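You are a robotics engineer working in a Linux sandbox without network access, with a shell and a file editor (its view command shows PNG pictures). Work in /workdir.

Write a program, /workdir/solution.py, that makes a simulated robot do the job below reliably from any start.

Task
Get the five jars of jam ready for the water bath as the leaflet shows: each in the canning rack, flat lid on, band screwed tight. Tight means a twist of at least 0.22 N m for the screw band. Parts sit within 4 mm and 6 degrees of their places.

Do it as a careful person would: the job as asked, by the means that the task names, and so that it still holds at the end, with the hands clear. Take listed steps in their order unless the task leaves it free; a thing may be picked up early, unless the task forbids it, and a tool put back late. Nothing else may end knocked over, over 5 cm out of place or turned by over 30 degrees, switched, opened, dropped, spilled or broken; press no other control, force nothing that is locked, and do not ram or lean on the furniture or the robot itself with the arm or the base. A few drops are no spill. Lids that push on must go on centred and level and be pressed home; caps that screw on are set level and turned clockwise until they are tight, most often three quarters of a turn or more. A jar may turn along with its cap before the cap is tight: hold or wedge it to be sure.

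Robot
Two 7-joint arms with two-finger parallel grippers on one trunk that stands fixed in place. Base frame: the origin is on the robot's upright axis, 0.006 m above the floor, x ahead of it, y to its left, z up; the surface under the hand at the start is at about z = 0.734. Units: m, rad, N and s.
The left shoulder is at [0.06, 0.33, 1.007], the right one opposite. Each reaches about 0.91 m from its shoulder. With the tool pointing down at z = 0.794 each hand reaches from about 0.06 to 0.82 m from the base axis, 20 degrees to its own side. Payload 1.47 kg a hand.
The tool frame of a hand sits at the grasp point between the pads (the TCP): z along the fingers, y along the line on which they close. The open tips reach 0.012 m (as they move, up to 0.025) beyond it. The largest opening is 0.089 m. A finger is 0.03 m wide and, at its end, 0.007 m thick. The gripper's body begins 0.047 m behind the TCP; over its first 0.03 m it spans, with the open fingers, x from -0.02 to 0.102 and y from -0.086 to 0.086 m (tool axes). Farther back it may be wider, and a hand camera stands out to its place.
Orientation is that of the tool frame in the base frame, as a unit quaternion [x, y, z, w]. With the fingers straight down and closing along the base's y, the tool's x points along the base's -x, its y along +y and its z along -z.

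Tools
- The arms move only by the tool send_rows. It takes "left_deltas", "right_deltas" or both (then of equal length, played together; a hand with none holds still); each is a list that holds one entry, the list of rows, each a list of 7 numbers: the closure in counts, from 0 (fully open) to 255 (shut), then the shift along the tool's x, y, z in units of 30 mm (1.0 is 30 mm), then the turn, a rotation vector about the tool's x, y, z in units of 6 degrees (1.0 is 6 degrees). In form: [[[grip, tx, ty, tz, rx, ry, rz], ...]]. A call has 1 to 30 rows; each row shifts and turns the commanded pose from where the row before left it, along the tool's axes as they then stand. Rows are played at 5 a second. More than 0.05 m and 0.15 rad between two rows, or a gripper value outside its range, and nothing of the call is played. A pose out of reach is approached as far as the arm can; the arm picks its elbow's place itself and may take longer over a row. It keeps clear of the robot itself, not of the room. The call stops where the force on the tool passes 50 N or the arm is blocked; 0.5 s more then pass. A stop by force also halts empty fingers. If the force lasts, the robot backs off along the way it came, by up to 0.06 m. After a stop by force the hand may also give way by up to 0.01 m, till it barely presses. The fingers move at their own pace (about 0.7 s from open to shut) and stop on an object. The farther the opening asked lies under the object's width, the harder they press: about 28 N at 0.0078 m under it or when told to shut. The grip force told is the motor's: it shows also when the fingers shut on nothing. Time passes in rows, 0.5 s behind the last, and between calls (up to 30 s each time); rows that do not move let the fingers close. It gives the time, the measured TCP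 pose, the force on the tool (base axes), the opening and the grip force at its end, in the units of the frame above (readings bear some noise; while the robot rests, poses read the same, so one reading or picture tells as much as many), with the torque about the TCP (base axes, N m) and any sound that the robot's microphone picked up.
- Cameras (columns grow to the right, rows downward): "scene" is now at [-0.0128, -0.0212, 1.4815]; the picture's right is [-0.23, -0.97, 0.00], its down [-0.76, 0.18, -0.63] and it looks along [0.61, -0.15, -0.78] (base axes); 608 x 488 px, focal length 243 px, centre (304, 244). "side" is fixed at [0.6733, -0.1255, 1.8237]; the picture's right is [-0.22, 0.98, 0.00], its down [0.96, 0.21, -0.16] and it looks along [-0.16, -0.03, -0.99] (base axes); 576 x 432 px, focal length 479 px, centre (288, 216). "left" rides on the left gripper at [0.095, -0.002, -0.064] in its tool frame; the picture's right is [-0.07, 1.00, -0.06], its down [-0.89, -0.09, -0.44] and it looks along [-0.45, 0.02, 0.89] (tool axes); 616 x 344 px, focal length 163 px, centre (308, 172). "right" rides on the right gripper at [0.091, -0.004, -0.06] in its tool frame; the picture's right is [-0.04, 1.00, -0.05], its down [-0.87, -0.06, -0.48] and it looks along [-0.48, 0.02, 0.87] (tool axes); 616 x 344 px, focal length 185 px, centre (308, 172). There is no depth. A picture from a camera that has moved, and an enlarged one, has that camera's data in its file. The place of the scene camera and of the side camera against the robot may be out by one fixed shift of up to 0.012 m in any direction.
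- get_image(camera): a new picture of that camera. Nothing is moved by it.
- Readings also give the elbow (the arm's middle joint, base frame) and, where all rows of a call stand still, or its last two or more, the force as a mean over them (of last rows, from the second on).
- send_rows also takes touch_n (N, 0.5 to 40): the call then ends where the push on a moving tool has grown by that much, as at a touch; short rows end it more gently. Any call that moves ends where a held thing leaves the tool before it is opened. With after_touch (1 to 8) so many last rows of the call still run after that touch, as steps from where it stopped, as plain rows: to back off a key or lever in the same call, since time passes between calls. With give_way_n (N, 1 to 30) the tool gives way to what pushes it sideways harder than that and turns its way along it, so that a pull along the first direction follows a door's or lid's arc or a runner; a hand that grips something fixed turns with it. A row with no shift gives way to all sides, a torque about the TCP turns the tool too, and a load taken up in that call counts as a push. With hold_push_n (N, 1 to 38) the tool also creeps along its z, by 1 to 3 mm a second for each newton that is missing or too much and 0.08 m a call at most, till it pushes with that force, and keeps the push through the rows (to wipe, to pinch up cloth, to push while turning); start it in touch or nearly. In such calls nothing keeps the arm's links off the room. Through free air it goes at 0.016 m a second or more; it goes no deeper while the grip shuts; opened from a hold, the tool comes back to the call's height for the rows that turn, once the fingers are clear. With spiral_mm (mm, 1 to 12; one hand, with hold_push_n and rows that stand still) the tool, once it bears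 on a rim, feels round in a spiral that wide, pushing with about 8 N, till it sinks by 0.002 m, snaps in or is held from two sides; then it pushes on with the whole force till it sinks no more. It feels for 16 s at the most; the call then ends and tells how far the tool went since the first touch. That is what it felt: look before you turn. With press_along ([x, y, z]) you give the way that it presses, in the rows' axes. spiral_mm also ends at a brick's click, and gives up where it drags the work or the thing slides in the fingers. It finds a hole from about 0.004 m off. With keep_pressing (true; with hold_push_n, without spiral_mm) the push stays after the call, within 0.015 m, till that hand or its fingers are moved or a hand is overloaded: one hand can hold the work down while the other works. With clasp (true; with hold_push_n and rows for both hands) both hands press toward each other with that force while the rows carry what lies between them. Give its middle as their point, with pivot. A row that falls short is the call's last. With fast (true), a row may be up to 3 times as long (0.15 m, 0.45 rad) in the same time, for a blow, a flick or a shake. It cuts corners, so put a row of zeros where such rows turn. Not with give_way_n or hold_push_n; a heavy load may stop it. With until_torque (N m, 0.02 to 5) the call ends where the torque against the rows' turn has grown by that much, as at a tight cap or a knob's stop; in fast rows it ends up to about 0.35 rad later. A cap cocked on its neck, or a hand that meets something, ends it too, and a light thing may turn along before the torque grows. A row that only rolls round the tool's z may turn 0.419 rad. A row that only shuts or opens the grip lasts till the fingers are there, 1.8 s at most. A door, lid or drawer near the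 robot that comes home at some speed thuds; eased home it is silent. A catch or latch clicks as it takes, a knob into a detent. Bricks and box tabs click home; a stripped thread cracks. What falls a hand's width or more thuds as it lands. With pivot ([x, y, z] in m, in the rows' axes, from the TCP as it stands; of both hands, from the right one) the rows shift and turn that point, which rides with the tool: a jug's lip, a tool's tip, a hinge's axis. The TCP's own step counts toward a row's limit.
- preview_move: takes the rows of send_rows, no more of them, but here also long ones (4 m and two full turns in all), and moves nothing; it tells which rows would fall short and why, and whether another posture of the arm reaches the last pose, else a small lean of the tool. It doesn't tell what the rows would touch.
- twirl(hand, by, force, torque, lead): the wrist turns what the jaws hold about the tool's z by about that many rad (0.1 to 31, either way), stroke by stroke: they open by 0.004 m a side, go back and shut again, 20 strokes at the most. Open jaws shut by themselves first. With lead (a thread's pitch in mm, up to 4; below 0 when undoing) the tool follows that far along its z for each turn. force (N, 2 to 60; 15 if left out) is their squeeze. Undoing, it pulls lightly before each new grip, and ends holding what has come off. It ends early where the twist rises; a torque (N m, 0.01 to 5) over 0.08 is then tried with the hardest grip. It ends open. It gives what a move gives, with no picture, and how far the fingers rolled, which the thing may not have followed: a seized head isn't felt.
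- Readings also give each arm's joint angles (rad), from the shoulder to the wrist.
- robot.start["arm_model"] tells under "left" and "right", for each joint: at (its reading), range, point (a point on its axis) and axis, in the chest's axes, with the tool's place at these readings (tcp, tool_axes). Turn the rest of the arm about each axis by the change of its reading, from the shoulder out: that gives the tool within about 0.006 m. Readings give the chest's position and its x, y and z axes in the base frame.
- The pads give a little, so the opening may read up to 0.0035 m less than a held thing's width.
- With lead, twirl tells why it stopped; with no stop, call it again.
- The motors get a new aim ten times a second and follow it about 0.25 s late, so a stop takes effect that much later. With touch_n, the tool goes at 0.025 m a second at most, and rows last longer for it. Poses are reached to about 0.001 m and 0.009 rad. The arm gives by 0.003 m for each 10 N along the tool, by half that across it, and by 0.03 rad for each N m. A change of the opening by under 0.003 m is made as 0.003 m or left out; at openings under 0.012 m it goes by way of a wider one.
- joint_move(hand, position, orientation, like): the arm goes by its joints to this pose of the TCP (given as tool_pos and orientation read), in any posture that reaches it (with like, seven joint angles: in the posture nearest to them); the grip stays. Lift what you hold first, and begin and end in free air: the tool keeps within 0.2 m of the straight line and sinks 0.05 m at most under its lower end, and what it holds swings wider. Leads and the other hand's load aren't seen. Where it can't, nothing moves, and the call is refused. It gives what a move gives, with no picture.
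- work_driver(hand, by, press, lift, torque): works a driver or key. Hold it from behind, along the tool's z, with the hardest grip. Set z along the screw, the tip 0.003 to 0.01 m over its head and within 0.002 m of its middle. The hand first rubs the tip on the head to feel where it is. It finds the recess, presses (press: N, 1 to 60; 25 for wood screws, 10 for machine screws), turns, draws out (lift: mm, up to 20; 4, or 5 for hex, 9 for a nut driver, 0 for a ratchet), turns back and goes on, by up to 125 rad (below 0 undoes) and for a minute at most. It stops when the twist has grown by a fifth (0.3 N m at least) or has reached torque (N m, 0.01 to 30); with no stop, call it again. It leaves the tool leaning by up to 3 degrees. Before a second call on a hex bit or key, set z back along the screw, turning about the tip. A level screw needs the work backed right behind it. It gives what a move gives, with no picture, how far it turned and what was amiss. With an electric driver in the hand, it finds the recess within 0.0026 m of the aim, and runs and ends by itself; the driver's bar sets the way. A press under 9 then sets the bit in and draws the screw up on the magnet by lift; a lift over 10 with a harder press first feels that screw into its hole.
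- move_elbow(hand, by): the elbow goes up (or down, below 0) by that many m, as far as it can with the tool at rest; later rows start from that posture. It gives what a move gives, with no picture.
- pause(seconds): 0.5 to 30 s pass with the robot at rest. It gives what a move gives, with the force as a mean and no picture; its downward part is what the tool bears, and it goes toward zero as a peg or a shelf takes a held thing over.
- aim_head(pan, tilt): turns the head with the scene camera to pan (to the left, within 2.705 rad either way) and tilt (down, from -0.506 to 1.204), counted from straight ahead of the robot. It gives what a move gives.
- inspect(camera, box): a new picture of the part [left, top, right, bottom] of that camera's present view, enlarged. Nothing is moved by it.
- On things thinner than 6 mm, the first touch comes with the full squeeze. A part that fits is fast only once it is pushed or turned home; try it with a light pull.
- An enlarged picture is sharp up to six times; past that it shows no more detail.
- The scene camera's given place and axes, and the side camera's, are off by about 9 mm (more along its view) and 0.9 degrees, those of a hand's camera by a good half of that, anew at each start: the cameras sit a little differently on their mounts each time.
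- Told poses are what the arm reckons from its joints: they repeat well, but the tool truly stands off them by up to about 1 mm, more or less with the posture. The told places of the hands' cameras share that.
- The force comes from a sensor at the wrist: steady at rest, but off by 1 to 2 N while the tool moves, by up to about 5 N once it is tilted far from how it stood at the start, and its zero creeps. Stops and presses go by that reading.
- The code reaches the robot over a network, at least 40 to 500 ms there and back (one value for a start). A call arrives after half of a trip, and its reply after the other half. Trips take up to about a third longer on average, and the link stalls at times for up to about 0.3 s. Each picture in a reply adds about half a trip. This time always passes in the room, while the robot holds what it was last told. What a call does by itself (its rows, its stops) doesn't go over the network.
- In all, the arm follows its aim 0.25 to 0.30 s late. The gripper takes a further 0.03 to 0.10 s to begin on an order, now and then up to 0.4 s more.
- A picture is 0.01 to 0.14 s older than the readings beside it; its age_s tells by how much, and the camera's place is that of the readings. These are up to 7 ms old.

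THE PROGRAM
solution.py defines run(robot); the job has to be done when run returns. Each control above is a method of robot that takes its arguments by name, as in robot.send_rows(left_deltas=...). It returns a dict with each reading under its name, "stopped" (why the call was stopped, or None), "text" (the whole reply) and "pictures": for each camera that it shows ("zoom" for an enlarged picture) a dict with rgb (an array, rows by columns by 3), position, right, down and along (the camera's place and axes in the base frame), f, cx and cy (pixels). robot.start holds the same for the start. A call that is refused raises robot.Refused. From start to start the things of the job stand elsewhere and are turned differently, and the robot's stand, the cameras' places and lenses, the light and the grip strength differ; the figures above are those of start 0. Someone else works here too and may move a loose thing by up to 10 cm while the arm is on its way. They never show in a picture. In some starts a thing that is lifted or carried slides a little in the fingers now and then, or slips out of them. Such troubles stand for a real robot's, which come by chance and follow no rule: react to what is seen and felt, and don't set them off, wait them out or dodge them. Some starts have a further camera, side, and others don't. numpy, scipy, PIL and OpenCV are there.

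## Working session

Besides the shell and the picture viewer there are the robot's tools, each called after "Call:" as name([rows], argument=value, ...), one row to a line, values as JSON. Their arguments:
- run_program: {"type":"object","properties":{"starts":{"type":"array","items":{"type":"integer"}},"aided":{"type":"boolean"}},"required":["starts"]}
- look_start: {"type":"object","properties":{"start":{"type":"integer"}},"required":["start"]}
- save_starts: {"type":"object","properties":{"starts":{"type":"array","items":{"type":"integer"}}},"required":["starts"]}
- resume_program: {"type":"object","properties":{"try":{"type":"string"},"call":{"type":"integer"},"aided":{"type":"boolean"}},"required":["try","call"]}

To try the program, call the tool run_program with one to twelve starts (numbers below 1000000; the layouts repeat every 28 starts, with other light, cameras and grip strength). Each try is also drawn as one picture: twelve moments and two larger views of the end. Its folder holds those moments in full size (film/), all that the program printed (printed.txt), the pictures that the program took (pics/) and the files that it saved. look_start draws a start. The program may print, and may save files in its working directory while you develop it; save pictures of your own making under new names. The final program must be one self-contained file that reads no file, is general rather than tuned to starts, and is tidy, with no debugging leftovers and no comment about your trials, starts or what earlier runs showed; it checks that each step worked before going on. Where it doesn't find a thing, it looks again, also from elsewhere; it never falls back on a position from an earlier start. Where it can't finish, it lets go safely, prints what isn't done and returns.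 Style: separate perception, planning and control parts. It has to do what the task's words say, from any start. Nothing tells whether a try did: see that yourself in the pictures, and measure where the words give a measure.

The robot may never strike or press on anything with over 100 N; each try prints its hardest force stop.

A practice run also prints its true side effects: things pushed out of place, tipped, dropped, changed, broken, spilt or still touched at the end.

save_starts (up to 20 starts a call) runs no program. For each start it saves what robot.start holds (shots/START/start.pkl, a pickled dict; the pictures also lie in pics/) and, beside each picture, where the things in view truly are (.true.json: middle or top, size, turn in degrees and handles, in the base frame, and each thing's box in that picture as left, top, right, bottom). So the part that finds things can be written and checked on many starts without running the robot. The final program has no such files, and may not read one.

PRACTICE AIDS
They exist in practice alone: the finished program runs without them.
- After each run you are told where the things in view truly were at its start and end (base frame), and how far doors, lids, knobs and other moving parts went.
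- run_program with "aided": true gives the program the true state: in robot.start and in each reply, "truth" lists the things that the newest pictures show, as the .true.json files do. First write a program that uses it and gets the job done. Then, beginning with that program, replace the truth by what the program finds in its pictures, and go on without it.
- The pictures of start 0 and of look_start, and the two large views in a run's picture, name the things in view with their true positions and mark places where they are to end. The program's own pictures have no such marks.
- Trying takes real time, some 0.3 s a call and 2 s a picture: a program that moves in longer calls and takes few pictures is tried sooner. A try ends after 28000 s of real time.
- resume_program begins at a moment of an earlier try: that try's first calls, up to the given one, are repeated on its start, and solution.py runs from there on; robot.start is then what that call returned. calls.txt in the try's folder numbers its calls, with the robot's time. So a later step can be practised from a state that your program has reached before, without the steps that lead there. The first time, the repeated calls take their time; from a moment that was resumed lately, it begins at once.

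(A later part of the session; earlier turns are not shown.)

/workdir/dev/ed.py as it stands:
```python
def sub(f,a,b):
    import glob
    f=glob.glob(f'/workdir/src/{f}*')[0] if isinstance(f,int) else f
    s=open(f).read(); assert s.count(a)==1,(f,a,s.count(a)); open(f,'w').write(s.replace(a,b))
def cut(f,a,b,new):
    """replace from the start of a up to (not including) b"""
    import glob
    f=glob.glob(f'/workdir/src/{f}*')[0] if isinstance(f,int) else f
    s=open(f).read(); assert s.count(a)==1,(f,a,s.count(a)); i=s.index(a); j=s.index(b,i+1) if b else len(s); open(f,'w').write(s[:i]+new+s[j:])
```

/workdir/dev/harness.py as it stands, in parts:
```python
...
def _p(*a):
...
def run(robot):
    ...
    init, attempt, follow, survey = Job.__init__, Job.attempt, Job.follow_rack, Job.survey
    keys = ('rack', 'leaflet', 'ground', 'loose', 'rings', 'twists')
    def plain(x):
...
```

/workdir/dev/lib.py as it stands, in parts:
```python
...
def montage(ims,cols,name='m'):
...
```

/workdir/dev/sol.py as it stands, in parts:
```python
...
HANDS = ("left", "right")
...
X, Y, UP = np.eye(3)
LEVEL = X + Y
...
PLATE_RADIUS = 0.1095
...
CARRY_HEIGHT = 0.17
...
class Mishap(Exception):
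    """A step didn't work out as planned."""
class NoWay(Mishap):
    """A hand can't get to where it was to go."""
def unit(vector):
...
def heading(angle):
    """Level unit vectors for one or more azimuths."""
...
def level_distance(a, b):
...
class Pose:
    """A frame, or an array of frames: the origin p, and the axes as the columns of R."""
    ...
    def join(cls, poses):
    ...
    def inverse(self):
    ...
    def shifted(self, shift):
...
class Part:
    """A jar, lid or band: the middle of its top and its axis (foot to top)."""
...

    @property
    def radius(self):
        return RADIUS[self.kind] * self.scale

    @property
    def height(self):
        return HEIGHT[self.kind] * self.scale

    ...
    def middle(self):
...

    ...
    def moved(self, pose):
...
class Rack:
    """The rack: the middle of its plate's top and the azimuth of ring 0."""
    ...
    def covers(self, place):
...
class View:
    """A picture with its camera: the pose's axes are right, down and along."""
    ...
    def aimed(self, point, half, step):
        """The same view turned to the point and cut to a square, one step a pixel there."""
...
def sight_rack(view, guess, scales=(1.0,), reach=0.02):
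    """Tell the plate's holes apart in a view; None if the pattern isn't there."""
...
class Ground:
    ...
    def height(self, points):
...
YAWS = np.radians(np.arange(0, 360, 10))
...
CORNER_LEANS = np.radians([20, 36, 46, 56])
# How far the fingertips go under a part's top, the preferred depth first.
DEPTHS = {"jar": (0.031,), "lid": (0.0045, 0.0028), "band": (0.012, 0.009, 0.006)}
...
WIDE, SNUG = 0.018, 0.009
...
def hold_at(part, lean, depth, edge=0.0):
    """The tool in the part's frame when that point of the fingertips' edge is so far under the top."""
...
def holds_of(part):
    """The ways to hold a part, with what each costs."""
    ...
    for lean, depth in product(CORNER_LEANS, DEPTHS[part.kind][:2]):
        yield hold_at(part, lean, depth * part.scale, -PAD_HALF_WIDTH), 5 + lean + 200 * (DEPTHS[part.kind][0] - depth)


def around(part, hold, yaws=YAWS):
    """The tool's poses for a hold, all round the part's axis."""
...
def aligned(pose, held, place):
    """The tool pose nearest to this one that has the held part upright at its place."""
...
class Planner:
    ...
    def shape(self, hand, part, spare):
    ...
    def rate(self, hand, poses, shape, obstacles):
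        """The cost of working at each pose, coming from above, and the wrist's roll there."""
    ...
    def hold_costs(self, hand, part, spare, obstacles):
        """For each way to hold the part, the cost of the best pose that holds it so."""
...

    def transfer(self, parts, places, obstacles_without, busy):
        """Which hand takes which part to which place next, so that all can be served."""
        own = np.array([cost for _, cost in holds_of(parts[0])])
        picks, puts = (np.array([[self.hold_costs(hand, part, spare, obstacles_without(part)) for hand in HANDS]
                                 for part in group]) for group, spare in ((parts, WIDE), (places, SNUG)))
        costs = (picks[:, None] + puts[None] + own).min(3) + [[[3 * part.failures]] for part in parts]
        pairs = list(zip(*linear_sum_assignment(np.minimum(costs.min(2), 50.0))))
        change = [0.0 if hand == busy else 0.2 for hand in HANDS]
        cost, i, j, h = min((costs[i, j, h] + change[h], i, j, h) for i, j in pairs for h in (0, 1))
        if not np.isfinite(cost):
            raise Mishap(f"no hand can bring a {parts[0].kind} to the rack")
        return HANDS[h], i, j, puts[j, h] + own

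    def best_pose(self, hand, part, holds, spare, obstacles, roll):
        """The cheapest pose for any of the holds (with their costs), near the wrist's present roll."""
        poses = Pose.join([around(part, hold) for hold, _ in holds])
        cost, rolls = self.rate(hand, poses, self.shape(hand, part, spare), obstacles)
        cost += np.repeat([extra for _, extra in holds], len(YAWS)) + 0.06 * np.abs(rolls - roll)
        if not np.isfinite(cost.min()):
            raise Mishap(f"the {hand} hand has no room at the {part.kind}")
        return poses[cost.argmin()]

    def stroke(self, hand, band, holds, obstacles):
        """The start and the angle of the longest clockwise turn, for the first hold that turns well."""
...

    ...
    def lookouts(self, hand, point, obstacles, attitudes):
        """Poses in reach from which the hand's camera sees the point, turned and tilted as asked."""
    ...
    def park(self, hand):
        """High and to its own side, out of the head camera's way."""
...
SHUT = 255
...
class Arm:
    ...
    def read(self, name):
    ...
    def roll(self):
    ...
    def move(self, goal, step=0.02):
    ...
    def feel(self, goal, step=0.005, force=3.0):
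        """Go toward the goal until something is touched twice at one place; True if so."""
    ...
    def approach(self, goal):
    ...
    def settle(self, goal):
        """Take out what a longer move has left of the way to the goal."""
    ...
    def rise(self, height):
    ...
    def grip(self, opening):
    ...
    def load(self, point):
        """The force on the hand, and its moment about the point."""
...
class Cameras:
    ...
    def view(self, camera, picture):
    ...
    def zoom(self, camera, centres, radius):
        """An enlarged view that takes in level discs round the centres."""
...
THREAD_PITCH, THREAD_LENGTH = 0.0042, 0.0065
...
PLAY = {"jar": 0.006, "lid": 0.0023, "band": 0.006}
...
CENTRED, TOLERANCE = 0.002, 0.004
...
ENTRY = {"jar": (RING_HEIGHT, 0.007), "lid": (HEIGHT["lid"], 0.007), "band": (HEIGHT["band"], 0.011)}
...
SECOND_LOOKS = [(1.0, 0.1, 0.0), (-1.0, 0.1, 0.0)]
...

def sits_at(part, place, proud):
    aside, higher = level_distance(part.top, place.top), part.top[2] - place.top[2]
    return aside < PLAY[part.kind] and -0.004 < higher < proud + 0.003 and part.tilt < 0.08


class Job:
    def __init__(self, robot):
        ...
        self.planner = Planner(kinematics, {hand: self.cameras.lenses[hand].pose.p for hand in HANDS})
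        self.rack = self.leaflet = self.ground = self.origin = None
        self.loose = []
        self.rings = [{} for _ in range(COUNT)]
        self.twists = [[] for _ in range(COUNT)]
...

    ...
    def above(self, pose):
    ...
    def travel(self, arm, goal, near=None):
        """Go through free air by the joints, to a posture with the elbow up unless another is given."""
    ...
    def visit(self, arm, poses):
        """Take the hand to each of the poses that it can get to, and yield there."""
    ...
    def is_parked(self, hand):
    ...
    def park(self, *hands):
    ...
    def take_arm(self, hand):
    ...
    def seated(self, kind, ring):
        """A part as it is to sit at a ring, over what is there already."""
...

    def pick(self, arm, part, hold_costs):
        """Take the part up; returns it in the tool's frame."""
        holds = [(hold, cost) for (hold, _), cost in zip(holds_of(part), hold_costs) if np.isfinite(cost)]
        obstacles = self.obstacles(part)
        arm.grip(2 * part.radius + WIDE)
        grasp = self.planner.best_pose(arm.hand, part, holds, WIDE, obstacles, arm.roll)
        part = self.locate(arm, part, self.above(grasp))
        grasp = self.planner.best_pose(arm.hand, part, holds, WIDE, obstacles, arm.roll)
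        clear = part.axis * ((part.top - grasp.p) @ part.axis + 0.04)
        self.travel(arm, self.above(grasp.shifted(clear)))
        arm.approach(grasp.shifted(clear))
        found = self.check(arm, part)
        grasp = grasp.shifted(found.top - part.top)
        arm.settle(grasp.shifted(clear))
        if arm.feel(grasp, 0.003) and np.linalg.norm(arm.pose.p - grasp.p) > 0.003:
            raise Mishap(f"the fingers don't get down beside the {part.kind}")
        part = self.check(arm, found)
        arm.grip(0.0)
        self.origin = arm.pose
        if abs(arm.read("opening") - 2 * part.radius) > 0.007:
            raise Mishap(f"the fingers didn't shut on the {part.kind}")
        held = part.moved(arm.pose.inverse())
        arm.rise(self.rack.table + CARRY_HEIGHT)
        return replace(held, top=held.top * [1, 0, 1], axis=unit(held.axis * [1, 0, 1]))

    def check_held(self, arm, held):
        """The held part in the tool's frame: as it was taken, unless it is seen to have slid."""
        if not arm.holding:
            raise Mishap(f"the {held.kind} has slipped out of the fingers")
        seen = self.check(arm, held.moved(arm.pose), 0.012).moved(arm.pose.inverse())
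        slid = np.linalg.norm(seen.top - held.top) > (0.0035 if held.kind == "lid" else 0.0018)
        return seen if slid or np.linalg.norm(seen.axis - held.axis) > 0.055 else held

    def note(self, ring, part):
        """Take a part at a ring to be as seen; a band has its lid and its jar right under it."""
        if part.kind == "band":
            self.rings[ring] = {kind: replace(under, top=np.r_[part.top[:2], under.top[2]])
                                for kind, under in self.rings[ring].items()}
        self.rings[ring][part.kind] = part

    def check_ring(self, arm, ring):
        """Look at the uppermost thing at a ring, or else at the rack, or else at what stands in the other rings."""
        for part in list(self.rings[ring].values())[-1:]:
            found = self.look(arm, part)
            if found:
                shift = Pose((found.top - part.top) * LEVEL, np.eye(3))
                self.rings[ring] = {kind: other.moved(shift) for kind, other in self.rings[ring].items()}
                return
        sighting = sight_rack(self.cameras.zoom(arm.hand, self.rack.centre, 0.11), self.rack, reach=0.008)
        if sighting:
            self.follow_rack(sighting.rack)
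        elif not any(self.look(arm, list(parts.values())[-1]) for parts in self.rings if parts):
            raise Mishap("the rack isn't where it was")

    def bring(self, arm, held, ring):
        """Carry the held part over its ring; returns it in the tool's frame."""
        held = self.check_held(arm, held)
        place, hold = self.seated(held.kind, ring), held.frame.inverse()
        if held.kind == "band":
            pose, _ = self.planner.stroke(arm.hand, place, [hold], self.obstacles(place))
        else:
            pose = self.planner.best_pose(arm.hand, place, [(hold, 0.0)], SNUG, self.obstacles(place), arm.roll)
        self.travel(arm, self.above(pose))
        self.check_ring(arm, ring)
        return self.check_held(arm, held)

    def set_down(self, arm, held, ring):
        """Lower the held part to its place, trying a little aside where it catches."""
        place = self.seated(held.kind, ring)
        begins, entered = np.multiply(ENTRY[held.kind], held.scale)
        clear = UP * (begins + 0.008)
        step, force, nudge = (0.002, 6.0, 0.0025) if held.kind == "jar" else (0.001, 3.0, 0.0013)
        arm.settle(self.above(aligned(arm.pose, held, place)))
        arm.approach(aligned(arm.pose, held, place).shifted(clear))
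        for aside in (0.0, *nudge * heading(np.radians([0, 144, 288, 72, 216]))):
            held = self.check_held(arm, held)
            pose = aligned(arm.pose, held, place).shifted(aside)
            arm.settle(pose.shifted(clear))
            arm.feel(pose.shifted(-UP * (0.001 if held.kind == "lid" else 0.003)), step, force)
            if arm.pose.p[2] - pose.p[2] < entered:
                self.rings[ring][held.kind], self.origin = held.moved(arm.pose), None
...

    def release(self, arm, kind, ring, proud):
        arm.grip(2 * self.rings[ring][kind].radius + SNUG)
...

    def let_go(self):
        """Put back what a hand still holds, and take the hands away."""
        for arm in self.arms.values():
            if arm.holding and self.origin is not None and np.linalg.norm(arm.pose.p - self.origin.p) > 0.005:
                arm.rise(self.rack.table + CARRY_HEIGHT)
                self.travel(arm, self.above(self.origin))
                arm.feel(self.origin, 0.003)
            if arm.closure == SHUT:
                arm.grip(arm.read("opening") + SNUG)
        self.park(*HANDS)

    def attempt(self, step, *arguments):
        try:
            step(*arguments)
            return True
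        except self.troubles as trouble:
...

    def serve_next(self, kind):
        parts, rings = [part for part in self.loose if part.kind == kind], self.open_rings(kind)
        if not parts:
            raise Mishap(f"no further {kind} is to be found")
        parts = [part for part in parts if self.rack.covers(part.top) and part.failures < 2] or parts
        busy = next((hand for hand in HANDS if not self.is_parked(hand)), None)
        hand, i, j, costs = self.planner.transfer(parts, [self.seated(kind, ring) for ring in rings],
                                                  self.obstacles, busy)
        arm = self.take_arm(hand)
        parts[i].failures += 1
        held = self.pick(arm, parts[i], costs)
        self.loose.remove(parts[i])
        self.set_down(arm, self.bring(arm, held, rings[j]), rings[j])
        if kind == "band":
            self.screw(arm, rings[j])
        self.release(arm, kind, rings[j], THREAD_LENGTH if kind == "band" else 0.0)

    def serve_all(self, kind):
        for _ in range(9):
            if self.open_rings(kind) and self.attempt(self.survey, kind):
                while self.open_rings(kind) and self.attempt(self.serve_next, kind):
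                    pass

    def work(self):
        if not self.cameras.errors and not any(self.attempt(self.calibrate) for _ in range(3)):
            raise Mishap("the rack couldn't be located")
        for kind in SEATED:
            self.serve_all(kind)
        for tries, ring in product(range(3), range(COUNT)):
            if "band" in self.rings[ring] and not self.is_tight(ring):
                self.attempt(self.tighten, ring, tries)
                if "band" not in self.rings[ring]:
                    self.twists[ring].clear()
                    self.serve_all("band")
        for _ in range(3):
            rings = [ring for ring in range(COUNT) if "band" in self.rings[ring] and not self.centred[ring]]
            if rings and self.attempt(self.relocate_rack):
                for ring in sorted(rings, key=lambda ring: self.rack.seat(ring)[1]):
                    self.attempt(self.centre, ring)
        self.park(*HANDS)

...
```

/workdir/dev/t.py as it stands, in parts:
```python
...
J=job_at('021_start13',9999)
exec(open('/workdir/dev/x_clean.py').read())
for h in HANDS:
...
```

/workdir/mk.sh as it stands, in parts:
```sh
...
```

View /workdir/pics/m.png

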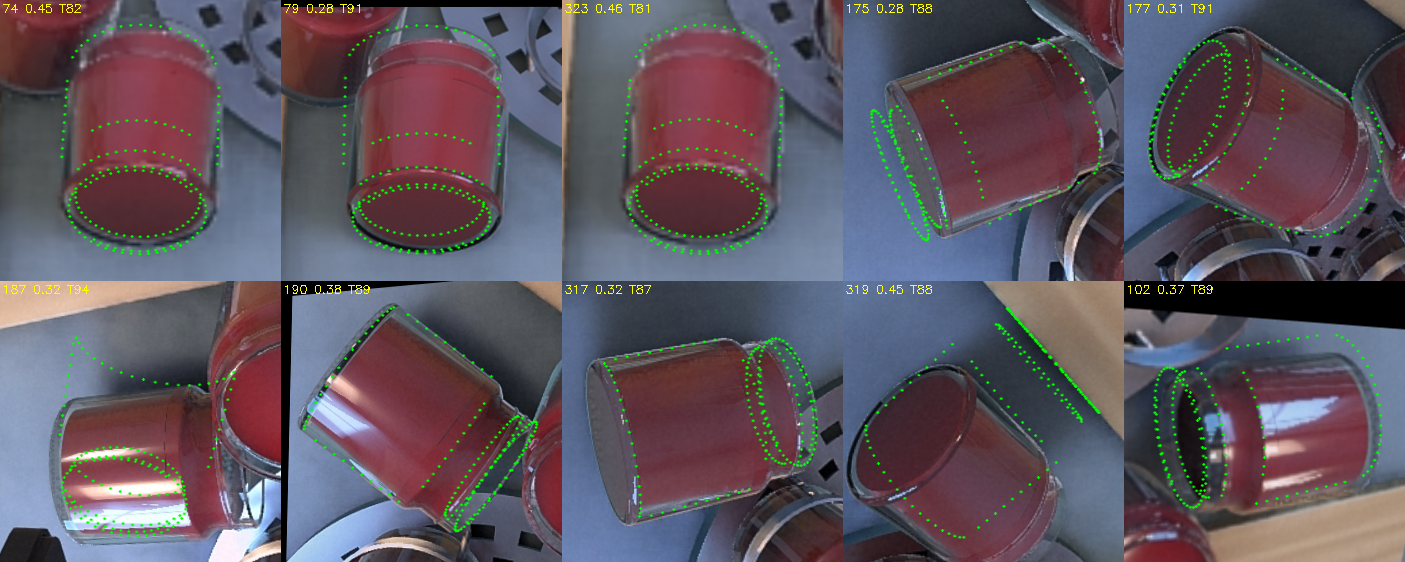

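```bash
cd /workdir && cat > /tmp/e.py <<'EOF'
import sys; sys.path.insert(0,'/workdir/dev')
from ed import *
sub(0,'''    @property
    def frame(self):''','''    @property
    def fallen(self):
        return self.kind == "jar" and self.tilt > 1.0

    @property
    def frame(self):''')
sub(3,'''# How far the fingertips go under a part's top, the preferred depth first.''','''# A jar on its side is held across, so that the hand can stand it up: the lean and the fingertips' depth.
CROSS_HOLDS = [(1.05, 0.03), (1.22, 0.026), (1.38, 0.02), (-0.6, 0.03)]
# How far the fingertips go under a part's top, the preferred depth first.''')
sub(3,'''5 + lean + 200 * (DEPTHS[part.kind][0] - depth)
''','''5 + lean + 200 * (DEPTHS[part.kind][0] - depth)
    for rank, (lean, depth) in enumerate(CROSS_HOLDS if part.kind == "jar" else ()):
        yield hold_at(part, lean, depth * part.scale).shifted(np.copysign(0.009, lean) * X), 12 + rank
''')
cut(3,'''    def transfer(self''','''    def stroke(self''','''    def transfer(self, parts, places, obstacles_without, busy):
        """Which hand takes which part to which place next, so that all can be served; None if no hand can."""
        if not parts or not places:
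            return None
        own = np.array([cost for _, cost in holds_of(parts[0])])
        picks, puts = (np.array([[self.hold_costs(hand, part, spare, obstacles_without(part)) for hand in HANDS]
                                 for part in group]) for group, spare in ((parts, WIDE), (places, SNUG)))
        costs = (picks[:, None] + puts[None] + own).min(3) + [[[3 * part.failures]] for part in parts]
        pairs = list(zip(*linear_sum_assignment(np.minimum(costs.min(2), 100.0))))
        change = [0.0 if hand == busy else 0.2 for hand in HANDS]
        cost, i, j, h = min((costs[i, j, h] + change[h], i, j, h) for i, j in pairs for h in (0, 1))
        return (HANDS[h], parts[i], j, puts[j, h] + own) if np.isfinite(cost) else None

    def best_pose(self, hand, parts, holds, spare, obstacles, roll):
        """The cheapest pose at any of the parts for any of the holds (with their costs), near the wrist's roll."""
        poses = Pose.join([around(part, hold) for hold, _ in holds for part in parts])
        cost, rolls = self.rate(hand, poses, self.shape(hand, parts[0], spare), obstacles)
        cost += np.repeat([extra for _, extra in holds], len(parts) * len(YAWS)) + 0.06 * np.abs(rolls - roll)
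        if not np.isfinite(cost.min()):
            raise NoWay(f"the {hand} hand has no room at the {parts[0].kind}")
        return poses[cost.argmin()]

''')
# job
sub(5,'''        self.rack = self.leaflet = self.ground = self.origin = None
        self.loose = []
''','''        self.rack = self.leaflet = self.ground = None
        # The part that is being carried, in the tool's frame, and the tool's pose as it was taken.
        self.held = self.origin = None
        # The parts that lie about, and the level places that others have been taken from.
        self.loose, self.stands = [], []
''')
cut(5,'''    def pick(self''','''    def note(self''','''    def pick(self, arm, part, hold_costs):
        """Take the part up."""
        holds = [(hold, cost) for (hold, _), cost in zip(holds_of(part), hold_costs) if np.isfinite(cost)]
        obstacles = self.obstacles(part)
        arm.grip(2 * part.radius + WIDE)
        grasp = self.planner.best_pose(arm.hand, [part], holds, WIDE, obstacles, arm.roll)
        part = self.locate(arm, part, self.above(grasp))
        grasp = self.planner.best_pose(arm.hand, [part], holds, WIDE, obstacles, arm.roll)
        clear = 0.06 * UP if part.fallen else part.axis * ((part.top - grasp.p) @ part.axis + 0.04)
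        self.travel(arm, self.above(grasp.shifted(clear)))
        arm.approach(grasp.shifted(clear))
        found = self.check(arm, part)
        grasp = grasp.shifted(found.top - part.top)
        arm.settle(grasp.shifted(clear))
        if arm.feel(grasp, 0.003) and np.linalg.norm(arm.pose.p - grasp.p) > 0.003:
            raise Mishap(f"the fingers don't get down beside the {part.kind}")
        part = self.check(arm, found)
        arm.grip(0.0)
        held = part.moved(arm.pose.inverse())
        self.held, self.origin = replace(held, top=held.top * [1, 0, 1], axis=unit(held.axis * [1, 0, 1])), arm.pose
        if abs(arm.read("opening") - 2 * part.radius) > 0.007:
            raise Mishap(f"the fingers didn't shut on the {part.kind}")
        arm.rise(self.rack.table + CARRY_HEIGHT)

    def check_held(self, arm):
        """The held part in the tool's frame: as it was before, unless it is seen to have slid."""
        held = self.held
        if not arm.holding:
            raise Mishap(f"the {held.kind} has slipped out of the fingers")
        seen = self.check(arm, held.moved(arm.pose), 0.012).moved(arm.pose.inverse())
        slid = np.linalg.norm(seen.top - held.top) > (0.0035 if held.kind == "lid" else 0.0018)
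        if slid or np.linalg.norm(seen.axis - held.axis) > 0.055:
            self.held = seen
        return self.held

    def free_stands(self, kind):
        return [stand for stand in self.stands if stand.kind == kind
                and all(level_distance(stand.top, part.middle) > 0.075 for part in self.parts())
                and level_distance(stand.top, self.rack.centre) > PLATE_RADIUS + 0.05]

    def put_aside(self, arm):
        """Stand the held part upright where another one stood, so that it can be taken anew in a better hold."""
        stands = self.free_stands(self.held.kind)
        if not stands:
            raise NoWay(f"there is no free place for the {self.held.kind}")
        pose = self.planner.best_pose(arm.hand, stands, [(self.held.frame.inverse(), 0.0)], SNUG,
                                      self.obstacles(), arm.roll)
        self.put_down(arm, pose)

    def put_down(self, arm, pose):
        """Take the held part to that pose of the tool, or until it touches, and leave it there."""
        self.travel(arm, self.above(pose))
        arm.feel(pose.shifted(-0.003 * UP), 0.003)
        self.loose.append(self.held.moved(arm.pose))
        arm.grip(2 * self.held.radius + SNUG)
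        self.held = None
        arm.rise(self.rack.table + CARRY_HEIGHT)

''')
cut(5,'''    def check_ring(self''','''    def release(self''','''    def check_ring(self, arm, ring):
        """Look at the uppermost thing at a ring, or else at the rack, or else at what stands in the other rings."""
        for part in list(self.rings[ring].values())[-1:]:
            found = self.look(arm, part)
            if found and sits_at(found, part, 0.001, TOLERANCE):
                shift = Pose((found.top - part.top) * LEVEL, np.eye(3))
                self.rings[ring] = {kind: other.moved(shift) for kind, other in self.rings[ring].items()}
                return
        sighting = sight_rack(self.cameras.zoom(arm.hand, self.rack.centre, 0.11), self.rack, reach=0.008)
        if sighting:
            self.follow_rack(sighting.rack)
        elif not any(self.look(arm, list(parts.values())[-1]) for parts in self.rings if parts):
            raise Mishap("the rack isn't where it was")

    def bring(self, arm, ring):
        """Carry the held part over its ring."""
        held = self.check_held(arm)
        place, hold = self.seated(held.kind, ring), held.frame.inverse()
        if held.kind == "band":
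            pose, _ = self.planner.stroke(arm.hand, place, [hold], self.obstacles(place))
        else:
            pose = self.planner.best_pose(arm.hand, [place], [(hold, 0.0)], SNUG, self.obstacles(place), arm.roll)
        self.travel(arm, self.above(pose))
        self.check_ring(arm, ring)

    def set_down(self, arm, ring):
        """Lower the held part to its place, trying a little aside where it catches."""
        held = self.check_held(arm)
        place = self.seated(held.kind, ring)
        begins, entered = np.multiply(ENTRY[held.kind], held.scale)
        clear = UP * (begins + 0.008)
        step, force, nudge = (0.002, 6.0, 0.0025) if held.kind == "jar" else (0.001, 3.0, 0.0013)
        arm.settle(self.above(aligned(arm.pose, held, place)))
        arm.approach(aligned(arm.pose, held, place).shifted(clear))
        for aside in (0.0, *nudge * heading(np.radians([0, 144, 288, 72, 216]))):
            held = self.check_held(arm)
            pose = aligned(arm.pose, held, place).shifted(aside)
            arm.settle(pose.shifted(clear))
            arm.feel(pose.shifted(-UP * (0.001 if held.kind == "lid" else 0.003)), step, force)
            if arm.pose.p[2] - pose.p[2] < entered:
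                self.rings[ring][held.kind], self.held = held.moved(arm.pose), None
                return
            arm.move(pose.shifted(clear), 0.004)
        raise Mishap(f"the {held.kind} doesn't go down to its place")

''')
sub(5,'''def sits_at(part, place, proud):
    aside, higher = level_distance(part.top, place.top), part.top[2] - place.top[2]
    return aside < PLAY[part.kind] and''','''def sits_at(part, place, proud, play=None):
    aside, higher = level_distance(part.top, place.top), part.top[2] - place.top[2]
    return aside < (play or PLAY[part.kind]) and''')
cut(5,'''    def let_go(self''','''    def attempt(self''','''    def let_go(self):
        """Put aside or back what a hand still holds, and take the hands away."""
        for arm in self.arms.values():
            if arm.holding and self.held and np.linalg.norm(arm.pose.p - self.origin.p) > 0.005:
                arm.rise(self.rack.table + CARRY_HEIGHT)
                try:
                    self.put_aside(arm)
                except NoWay:
                    self.put_down(arm, self.origin)
            if arm.closure == SHUT:
                arm.grip(arm.read("opening") + SNUG)
        self.held = None
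        self.park(*HANDS)

''')
cut(5,'''    def serve_next(self''','''    def work(self''','''    def serve_next(self, kind):
        """Bring a part to its ring; one that can't go there as it lies is first stood up at a better place."""
        parts, rings = [part for part in self.loose if part.kind == kind], self.open_rings(kind)
        if not parts:
            raise Mishap(f"no further {kind} is to be found")
        parts = [part for part in parts if self.rack.covers(part.top) and part.failures < 2] or parts
        busy = next((hand for hand in HANDS if not self.is_parked(hand)), None)
        direct = self.planner.transfer([part for part in parts if not part.fallen],
                                       [self.seated(kind, ring) for ring in rings], self.obstacles, busy)
        plan = direct or self.planner.transfer(parts, self.free_stands(kind), self.obstacles, busy)
        for part in [plan[1]] if plan else parts:
            part.failures += 1
        if not plan:
            raise Mishap(f"no hand can bring a {kind} to the rack")
        hand, part, place, costs = plan
        arm = self.take_arm(hand)
        self.pick(arm, part, costs)
        self.loose.remove(part)
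        if direct:
            self.serve(arm, kind, rings[place])
        else:
            self.put_aside(arm)

    def serve(self, arm, kind, ring):
        stand = self.held.moved(self.origin)
        self.bring(arm, ring)
        self.set_down(arm, ring)
        if kind == "band":
            self.screw(arm, ring)
        self.release(arm, kind, ring, THREAD_LENGTH if kind == "band" else 0.0)
        if stand.tilt < 0.05:
            self.stands.append(replace(stand, axis=UP))

    def serve_all(self, kind):
        for _ in range(12):
            if self.open_rings(kind) and self.attempt(self.survey, kind):
                while self.open_rings(kind) and self.attempt(self.serve_next, kind):
                    pass

''')
EOF
python /tmp/e.py && sed -n 80,140p dev/harness.py | cut -c1-260
```

```text
        _p('== POINT', R.n, step.__name__, a, 'real %.0f' % (time.time() - t0))
        def inner(*a):
            try: step(*a)
            except s.troubles as e:
                _p('!! TROUBLE #%d' % R.n, e); raise
        return attempt(s, inner, *a)
    def traced_follow(s, rack):
        t = nearest('rack', rack.centre)
        _p('   #%d rack' % R.n, rack.centre * 1000, 'moved', (rack.centre - s.rack.centre) * 1000, 'dyaw %.1f s %.3f' % (np.degrees(rack.yaw - s.rack.yaw), rack.scale), '| ERR %s %.1f' % (np.r_[(rack.centre - t['centre'])[:2], rack.table - t['foot_top_z'][0]] 
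        follow(s, rack)
    def traced_survey(s, *a):
        survey(s, *a)
        _p('   survey', [(p.kind, *np.round(p.top[:2], 3).tolist(), round(np.degrees(p.tilt)), round(p.score, 2)) for p in s.loose])
    stroke, press_and_turn, rel0, line = Job.stroke, Job.press_and_turn, {}, []
    def rel(arm, top):
        if not R.start.get('truth'): return np.nan
        R.inspect(camera=arm.hand, box=[250, 100, 370, 300]); o = []
        for k in ('band', 'jar'):
            t = nearest(k, top); o.append(t['yaw'] if t and level_distance(t['centre'], top) < .025 else np.nan)
        return (o[1] - o[0]) % 360
    def traced_stroke(s, arm, twist, *a):
        ts = stroke(s, arm, twist, *a)
        line.append(('%s T %2d %2d %2d' % ('plain' if not a else 'wedge' if a[0][:2].any() else 'push', *(100 * np.array(ts))), rel(arm, twist.band.top)))
        t = nearest('band', twist.band.top); s._off = t and 1000 * (t['centre'] - twist.band.top) @ np.array([twist.along, np.cross(UP, twist.along)]).T
        return ts
    def traced_press(s, ring, twist, force):
        if ring not in rel0 or not s.twists[ring] and np.isnan(rel0[ring]): rel0[ring] = rel(s.arms[twist.hand], twist.band.top)
        line.clear(); k = len(s.twists[ring]); s._off = None; before = s.rings[ring]['band'].top
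        try: press_and_turn(s, ring, twist, force)
        finally: _p('   X ring', ring, 'k', k, 'N %.0f' % force, *['%s r %.0f |' % (a, (r - rel0[ring] + 90) % 360 - 90) for a, r in line], 'off', s._off, 'slid %.1f' % (1000 * (s.rings[ring]['band'].top - before) @ np.cross(UP, twist.along)))
    Job.stroke, Job.press_and_turn = traced_stroke, traced_press
    Job.__init__, Job.attempt, Job.follow_rack, Job.survey = traced_init, traced_attempt, traced_follow, traced_survey
    try:
        _run(R)
    except Exception:
        print(traceback.format_exc()[-1500:])
    open('trace.txt', 'w').write('\n'.join(_out) + '\n')
    pickle.dump(points, open('points.pkl', 'wb')); pickle.dump(plain(_checks), open('checks.pkl', 'wb'))
    print('calls', R.n, 'real %.0f' % (time.time() - t0))
```

```bash
cd /workdir && sed -i "s/keys = ('rack', 'leaflet', 'ground', 'loose', 'rings', 'twists')/keys = ('rack', 'leaflet', 'ground', 'loose', 'rings', 'twists', 'stands')/" dev/harness.py && cat > dev/x_lay.py <<'EOF'

_shots = []
def _shot(self, view, tag):
    _shots.append(dict(tag=tag, camera=view.camera, rgb=cv2.imencode('.jpg', view.rgb[..., ::-1], [cv2.IMWRITE_JPEG_QUALITY, 98])[1], p=np.array(view.pose.p), R=np.array(view.pose.R), f=view.f, centre=view.centre,
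                       truth=self.cameras.robot.truth, rack=(self.rack.centre, self.rack.yaw, self.rack.scale), laid=[(p.top, p.axis) for p in self.loose if p.fallen], held=self.held and [getattr(self.held.moved(self.arms[view.camera].pose), k) for k in ('top', 'axis')]))
def _lay(self, k):
    rng = np.random.default_rng(int(self.rack.centre[0] * 1e5) + k)
    jars = sorted([p for p in self.loose if p.kind == 'jar' and not p.fallen and not p.failures], key=lambda p: -min(level_distance(p.top, o.top) for o in self.parts() if o is not p))
    jar = jars[0]; jar.failures += 1
    n = len(list(holds_of(jar)))
    for az in rng.uniform(0, 2 * np.pi, 8):
        mid = np.r_[jar.middle[:2], self.ground.height(jar.middle) + jar.radius]
        lying = replace(jar, top=mid + heading(az) * jar.height / 2, axis=heading(az))
        plan = self.planner.transfer([jar], [lying], lambda _: self.obstacles(jar), None)
        if plan: break
    else: raise Mishap('no plan')
    arm = self.take_arm(plan[0]); _p('   Y lay', jar.top, np.degrees(az), plan[3])
    self.pick(arm, jar, plan[3]); self.loose.remove(jar)
    _shot(self, self.view_of(arm, self.held.moved(arm.pose)), 'heldup')
    pose = self.planner.best_pose(arm.hand, [lying], [(self.held.frame.inverse(), 0.0)], SNUG, self.obstacles(), arm.roll)
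    self.travel(arm, self.above(pose))
    _shot(self, self.view_of(arm, self.held.moved(arm.pose)), 'held')
    arm.feel(pose.shifted(-0.012 * UP), 0.003)
    lying = self.held.moved(arm.pose); self.loose.append(lying); self.held = None
    arm.grip(2 * jar.radius + WIDE)
    _shot(self, self.view_of(arm, lying), 'grasp')
    arm.rise(arm.pose.p[2] + 0.06); _shot(self, self.view_of(arm, lying), 'clear')
    arm.rise(self.rack.table + CARRY_HEIGHT); _shot(self, self.view_of(arm, lying), 'above')
    for _ in self.visit(arm, self.planner.lookouts(arm.hand, lying.middle, self.obstacles(), SECOND_LOOKS)):
        _shot(self, self.cameras.zoom(arm.hand, lying.middle, 0.08), 'look')
    self.park(*HANDS)
    _shot(self, self.cameras.zoom('scene', lying.middle, 0.08), 'closer')
def _work(self):
    self.attempt(self.calibrate); self.attempt(self.survey, 'jar'); self.attempt(self.serve_next, 'jar')
    for k in range(4):
        if sum(p.fallen for p in self.loose) < 2: self.attempt(lambda: _lay(self, k))
    _shot(self, self.cameras.zoom('scene', self.rack.centre + 0.33 * Y, 0.36), 'wide')
    self.attempt(self.relocate_rack)
    import pickle; pickle.dump(_shots, open('shots.pkl', 'wb'))
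Job.work = _work
Job.report = lambda self: None
EOF
EXTRA=dev/x_lay.py ./mk.sh
```

```text
2013 solution.py
```

Call:
run_program(starts=[1,4,7,9,12], aided=true)

```text
start 1: the program ran to its end; ended at 244 s after 148 calls; force stops 0; side effects: none; picture: runs/037_start1/film.png
truly, at the start (base frame, m): canning rack middle [0.592, 0.036, 0.772], turned -89.0 degrees; canning jar middle [0.646, 0.357, 0.786], turned 42.0 degrees; flat lid middle [0.652, -0.208, 0.767], turned 78.0 degrees; canning jar middle [0.529, 0.224, 0.786], turned -161.0 degrees; flat lid middle [0.649, -0.289, 0.767], turned -99.0 degrees; canning jar middle [0.517, 0.293, 0.786], turned 138.0 degrees; flat lid middle [0.559, -0.213, 0.767], turned -62.0 degrees; canning jar middle [0.422, 0.058, 0.778], turned -65.0 degrees; flat lid middle [0.555, -0.297, 0.767], turned -76.0 degrees; canning jar middle [0.448, 0.172, 0.783], turned -130.0 degrees; flat lid middle [0.466, -0.207, 0.767], turned -125.0 degrees; screw band middle [0.513, 0.505, 0.753], turned -97.0 degrees; screw band middle [0.411, 0.343, 0.761], turned -126.0 degrees; screw band middle [0.346, 0.431, 0.757], turned 16.0 degrees; screw band middle [0.505, -0.427, 0.758], turned 38.0 degrees; screw band middle [0.574, -0.378, 0.761], turned 62.0 degrees
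truly, at the end (base frame, m): canning rack middle [0.592, 0.037, 0.772], turned -89.0 degrees; canning jar middle [0.646, 0.357, 0.786], turned 42.0 degrees; flat lid middle [0.652, -0.208, 0.767], turned 78.0 degrees; canning jar middle [0.529, 0.224, 0.786], turned -161.0 degrees; flat lid middle [0.649, -0.289, 0.767], turned -99.0 degrees; canning jar middle [0.521, 0.296, 0.781], turned -64.0 degrees; flat lid middle [0.559, -0.213, 0.767], turned -62.0 degrees; canning jar middle [0.612, 0.106, 0.785], turned -55.0 degrees; flat lid middle [0.555, -0.297, 0.767], turned -76.0 degrees; canning jar middle [0.444, 0.161, 0.775], turned 43.0 degrees; flat lid middle [0.466, -0.207, 0.767], turned -125.0 degrees; screw band middle [0.513, 0.505, 0.753], turned -97.0 degrees; screw band middle [0.411, 0.343, 0.761], turned -126.0 degrees; screw band middle [0.346, 0.431, 0.757], turned 16.0 degrees; screw band middle [0.505, -0.427, 0.758], turned 38.0 degrees; screw band middle [0.574, -0.378, 0.761], turned 62.0 degrees
Trouble: the jar isn't where it should be
calls 148 real 222

start 4: the program ran to its end; ended at 253 s after 150 calls; force stops 0; side effects: none; picture: runs/037_start4/film.png
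truly, at the start (base frame, m): canning rack middle [0.547, -0.2, 0.764], turned -85.0 degrees; canning jar middle [0.664, 0.177, 0.778], turned -30.0 degrees; flat lid middle [0.594, -0.391, 0.76], turned -135.0 degrees; canning jar middle [0.394, -0.086, 0.769], turned -59.0 degrees; flat lid middle [0.577, -0.485, 0.76], turned 85.0 degrees; canning jar middle [0.533, 0.13, 0.778], turned 179.0 degrees; flat lid middle [0.508, -0.373, 0.76], turned 90.0 degrees; canning jar middle [0.413, 0.024, 0.778], turned -112.0 degrees; flat lid middle [0.483, -0.462, 0.76], turned -88.0 degrees; canning jar middle [0.61, 0.348, 0.769], turned 89.0 degrees; flat lid middle [0.407, -0.354, 0.76], turned 43.0 degrees; screw band middle [0.63, 0.087, 0.754], turned -57.0 degrees; screw band middle [0.428, 0.262, 0.754], turned -9.0 degrees; screw band middle [0.397, 0.137, 0.754], turned 14.0 degrees; screw band middle [0.355, -0.493, 0.754], turned 50.0 degrees; screw band middle [0.356, -0.226, 0.746], turned -171.0 degrees
truly, at the end (base frame, m): canning rack middle [0.547, -0.2, 0.764], turned -85.0 degrees; canning jar middle [0.664, 0.177, 0.778], turned -30.0 degrees; flat lid middle [0.594, -0.391, 0.76], turned -135.0 degrees; canning jar middle [0.614, -0.194, 0.776], turned -79.0 degrees; flat lid middle [0.577, -0.485, 0.76], turned 85.0 degrees; canning jar middle [0.526, 0.122, 0.773], turned 27.0 degrees; flat lid middle [0.508, -0.373, 0.76], turned 90.0 degrees; canning jar middle [0.412, 0.02, 0.773], turned 32.0 degrees; flat lid middle [0.483, -0.462, 0.76], turned -88.0 degrees; canning jar middle [0.61, 0.348, 0.769], turned 89.0 degrees; flat lid middle [0.407, -0.354, 0.76], turned 43.0 degrees; screw band middle [0.63, 0.087, 0.754], turned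 -57.0 degrees; screw band middle [0.428, 0.262, 0.754], turned -9.0 degrees; screw band middle [0.397, 0.137, 0.754], turned 14.0 degrees; screw band middle [0.355, -0.493, 0.754], turned 50.0 degrees; screw band middle [0.356, -0.226, 0.746], turned -171.0 degrees
Trouble: the jar isn't where it should be
calls 150 real 227

start 7: the program ran to its end; ended at 205 s after 137 calls; force stops 0; side effects: none; picture: runs/037_start7/film.png
truly, at the start (base frame, m): canning rack middle [0.565, 0.06, 0.76], turned -71.0 degrees; canning jar middle [0.578, 0.578, 0.766], turned -117.0 degrees; flat lid middle [0.615, -0.191, 0.752], turned -106.0 degrees; canning jar middle [0.408, 0.009, 0.766], turned 80.0 degrees; flat lid middle [0.617, -0.274, 0.752], turned 95.0 degrees; canning jar middle [0.557, 0.339, 0.774], turned 44.0 degrees; flat lid middle [0.524, -0.193, 0.752], turned -80.0 degrees; canning jar middle [0.524, 0.226, 0.774], turned 162.0 degrees; flat lid middle [0.521, -0.283, 0.752], turned -87.0 degrees; canning jar middle [0.447, 0.292, 0.774], turned -125.0 degrees; flat lid middle [0.425, -0.192, 0.752], turned -108.0 degrees; screw band middle [0.575, 0.487, 0.744], turned -80.0 degrees; screw band middle [0.656, 0.286, 0.747], turned 39.0 degrees; screw band middle [0.389, 0.162, 0.739], turned 101.0 degrees; screw band middle [0.589, -0.393, 0.746], turned -90.0 degrees; screw band middle [0.409, -0.306, 0.746], turned 57.0 degrees
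truly, at the end (base frame, m): canning rack middle [0.565, 0.06, 0.76], turned -71.0 degrees; canning jar middle [0.578, 0.578, 0.766], turned -117.0 degrees; flat lid middle [0.615, -0.191, 0.752], turned -106.0 degrees; canning jar middle [0.422, 0.025, 0.76], turned 40.0 degrees; flat lid middle [0.617, -0.274, 0.752], turned 95.0 degrees; canning jar middle [0.64, 0.085, 0.773], turned 24.0 degrees; flat lid middle [0.524, -0.193, 0.752], turned -80.0 degrees; canning jar middle [0.524, 0.226, 0.774], turned 162.0 degrees; flat lid middle [0.521, -0.283, 0.752], turned -87.0 degrees; canning jar middle [0.452, 0.292, 0.768], turned -170.0 degrees; flat lid middle [0.425, -0.192, 0.752], turned -108.0 degrees; screw band middle [0.575, 0.487, 0.744], turned -80.0 degrees; screw band middle [0.656, 0.286, 0.747], turned 39.0 degrees; screw band middle [0.389, 0.162, 0.739], turned 101.0 degrees; screw band middle [0.589, -0.393, 0.746], turned -90.0 degrees; screw band middle [0.409, -0.306, 0.746], turned 57.0 degrees
calls 137 real 202

start 9: the program ran to its end; ended at 230 s after 137 calls; force stops 0; side effects: none; picture: runs/037_start9/film.png
truly, at the start (base frame, m): canning rack middle [0.488, 0.021, 0.761], turned -76.0 degrees; canning jar middle [0.327, 0.286, 0.775], turned -132.0 degrees; flat lid middle [0.569, -0.197, 0.757], turned 84.0 degrees; canning jar middle [0.309, 0.083, 0.767], turned 31.0 degrees; flat lid middle [0.578, -0.274, 0.757], turned 95.0 degrees; canning jar middle [0.438, 0.29, 0.775], turned 18.0 degrees; flat lid middle [0.474, -0.197, 0.757], turned -86.0 degrees; canning jar middle [0.319, 0.169, 0.772], turned -97.0 degrees; flat lid middle [0.476, -0.279, 0.757], turned 91.0 degrees; canning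 jar middle [0.547, 0.297, 0.775], turned 112.0 degrees; flat lid middle [0.376, -0.212, 0.757], turned -73.0 degrees; screw band middle [0.464, 0.22, 0.75], turned 38.0 degrees; screw band middle [0.409, 0.475, 0.742], turned -83.0 degrees; screw band middle [0.518, 0.408, 0.75], turned -63.0 degrees; screw band middle [0.664, -0.325, 0.742], turned 85.0 degrees; screw band middle [0.607, -0.527, 0.742], turned -174.0 degrees
truly, at the end (base frame, m): canning rack middle [0.488, 0.021, 0.761], turned -76.0 degrees; canning jar middle [0.327, 0.286, 0.775], turned -132.0 degrees; flat lid middle [0.569, -0.197, 0.757], turned 84.0 degrees; canning jar middle [0.311, 0.082, 0.762], turned -63.0 degrees; flat lid middle [0.578, -0.274, 0.757], turned 95.0 degrees; canning jar middle [0.438, 0.29, 0.775], turned 18.0 degrees; flat lid middle [0.474, -0.197, 0.757], turned -86.0 degrees; canning jar middle [0.557, 0.038, 0.774], turned -138.0 degrees; flat lid middle [0.476, -0.279, 0.757], turned 91.0 degrees; canning jar middle [0.553, 0.299, 0.77], turned -122.0 degrees; flat lid middle [0.376, -0.212, 0.757], turned -73.0 degrees; screw band middle [0.464, 0.22, 0.75], turned 38.0 degrees; screw band middle [0.409, 0.475, 0.742], turned -83.0 degrees; screw band middle [0.518, 0.408, 0.75], turned -63.0 degrees; screw band middle [0.664, -0.325, 0.742], turned 85.0 degrees; screw band middle [0.607, -0.527, 0.742], turned -174.0 degrees
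calls 137 real 209

start 12: the program ran to its end; ended at 201 s after 137 calls; force stops 0; side effects: none; picture: runs/037_start12/film.png
truly, at the start (base frame, m): canning rack middle [0.508, -0.208, 0.76], turned -82.0 degrees; canning jar middle [0.524, 0.015, 0.774], turned 85.0 degrees; flat lid middle [0.549, -0.407, 0.754], turned -93.0 degrees; canning jar middle [0.427, 0.047, 0.774], turned 107.0 degrees; flat lid middle [0.559, -0.49, 0.754], turned 92.0 degrees; canning jar middle [0.516, 0.143, 0.774], turned 50.0 degrees; flat lid middle [0.458, -0.408, 0.754], turned -81.0 degrees; canning jar middle [0.591, 0.212, 0.774], turned -82.0 degrees; flat lid middle [0.46, -0.499, 0.754], turned 103.0 degrees; canning jar middle [0.379, -0.117, 0.765], turned -41.0 degrees; flat lid middle [0.367, -0.414, 0.754], turned -100.0 degrees; screw band middle [0.352, 0.144, 0.74], turned -25.0 degrees; screw band middle [0.493, 0.26, 0.749], turned 33.0 degrees; screw band middle [0.624, -0.029, 0.746], turned -175.0 degrees; screw band middle [0.565, -0.575, 0.748], turned 56.0 degrees; screw band middle [0.364, -0.611, 0.748], turned -8.0 degrees
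truly, at the end (base frame, m): canning rack middle [0.508, -0.208, 0.76], turned -82.0 degrees; canning jar middle [0.527, 0.008, 0.768], turned -95.0 degrees; flat lid middle [0.549, -0.407, 0.754], turned -93.0 degrees; canning jar middle [0.424, 0.043, 0.769], turned -32.0 degrees; flat lid middle [0.559, -0.49, 0.754], turned 92.0 degrees; canning jar middle [0.516, 0.143, 0.774], turned 50.0 degrees; flat lid middle [0.458, -0.408, 0.754], turned -81.0 degrees; canning jar middle [0.591, 0.212, 0.774], turned -82.0 degrees; flat lid middle [0.46, -0.499, 0.754], turned 103.0 degrees; canning jar middle [0.579, -0.198, 0.772], turned -61.0 degrees; flat lid middle [0.367, -0.414, 0.754], turned -100.0 degrees; screw band middle [0.352, 0.144, 0.74], turned -25.0 degrees; screw band middle [0.493, 0.26, 0.749], turned 33.0 degrees; screw band middle [0.624, -0.029, 0.746], turned -175.0 degrees; screw band middle [0.565, -0.575, 0.748], turned 56.0 degrees; screw band middle [0.364, -0.611, 0.748], turned -8.0 degrees
calls 134 real 195
```

```bash
cd /workdir; grep -h "POINT\|Y lay\|TROUBLE" runs/037_start{1,4}/trace.txt | cut -c1-200; cat > dev/fall.py <<'EOF'
from un import *
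def shots():
    out=[]
    for f in sorted(glob.glob('/workdir/runs/037_*/shots.pkl')):
        for s in pickle.load(open(f,'rb')):
            v=View(s['camera'],np.ascontiguousarray(cv2.imdecode(s['rgb'],1)[...,::-1]),Pose(s['p'],s['R']),s['f'],s['centre']); rack=Rack(*s['rack'])
            for top,axis in ([s['held']] if s['held'] else s['laid'] if s['tag']=='wide' else s['laid'][-1:]):
                g=Part('jar',top,axis,rack.scale)
                ts=[t for t in s['truth'] if t['name']=='canning jar']
                t=min(ts,key=lambda t:np.linalg.norm(t['centre']-g.middle))
                if t['tilt']<60: continue
                a=heading(np.radians(t['yaw']+90)); a=a*np.sign(a@axis); T=np.radians(t['tilt']); a=a*np.sin(T)+UP*np.cos(T)
                out.append((f.split('/')[-2][9:]+s['tag'],v,g,Part('jar',t['centre']+a*g.height/2,a,rack.scale),rack))
    return out
EOF
cat > /tmp/t.py <<'EOF'
import sys; sys.path.insert(0,'/workdir/dev')
from fall import *
S=shots(); print(len(S))
print([(n,int(np.degrees(np.arccos(g.axis@t.axis))),int(1000*np.linalg.norm(g.middle-t.middle))) for n,v,g,t,r in S if 'above' in n or 'held' in n])
ims=[]
for n,v,g,t,r in S:
    if n[0] in '47':
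        a=v.aimed(t.middle,0.055,0.11/180); im=a.rgb.copy(); cv2.putText(im,n,(2,12),0,.4,(255,255,0)); ims.append(im)
montage(ims,8)
EOF
python /tmp/t.py
```

```text
== POINT 0 _work () real 0
== POINT 0 calibrate () real 0
== POINT 35 traced_survey ('jar',) real 47
== POINT 44 serve_next ('jar',) real 63
== POINT 72 <lambda> () real 107
   Y lay [0.6 0.4 0.8] 93.30919304875918 [ inf  inf  inf  inf  inf  4.   inf  inf  inf  6.9 12.4 13.  14.  17.5]
!! TROUBLE #84 the jar isn't where it should be
== POINT 86 <lambda> () real 126
   Y lay [0.5 0.2 0.8] 134.32983514823408 [ inf  inf  inf  inf  inf  inf  inf  inf  inf  6.  12.  13.  14.3 15.4]
== POINT 116 <lambda> () real 174
   Y lay [0.5 0.3 0.8] 24.465805314042054 [ inf  inf  inf  inf  inf  inf  inf  inf  inf  inf  inf  inf 15.3  inf]
== POINT 147 relocate_rack () real 222
== POINT 0 _work () real 0
== POINT 0 calibrate () real 0
== POINT 32 traced_survey ('jar',) real 46
== POINT 41 serve_next ('jar',) real 59
== POINT 68 <lambda> () real 105
   Y lay [0.6 0.3 0.8] 158.24169543775918 [ inf  inf  inf  inf  inf  5.4  inf  inf  inf  8.9 14.8 15.7 16.8 18.3]
!! TROUBLE #80 the jar isn't where it should be
== POINT 82 <lambda> () real 122
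   Y lay [0.4 0.  0.8] 296.97758958751706 [ inf  inf  inf  inf  inf  inf  inf  inf  inf  6.1 12.  13.  14.   inf]
== POINT 114 <lambda> () real 172
   Y lay [0.5 0.1 0.8] 296.9571272898237 [inf inf inf inf inf inf inf inf inf  6. 12. 13. 14. 15.]
== POINT 149 relocate_rack () real 227
80
[('1held', 4, 0), ('1above', 4, 11), ('1held', 0, 0), ('1above', 1, 3), ('12held', 4, 2), ('12above', 0, 2), ('12held', 9, 0), ('12above', 0, 6), ('4held', 68, 1), ('4above', 4, 5), ('4held', 2, 2), ('4above', 0, 12), ('7held', 9, 2), ('7above', 0, 19), ('7held', 0, 3), ('7above', 0, 2), ('9held', 1, 2), ('9above', 1, 2), ('9held', 1, 1), ('9above', 0, 1)]
```

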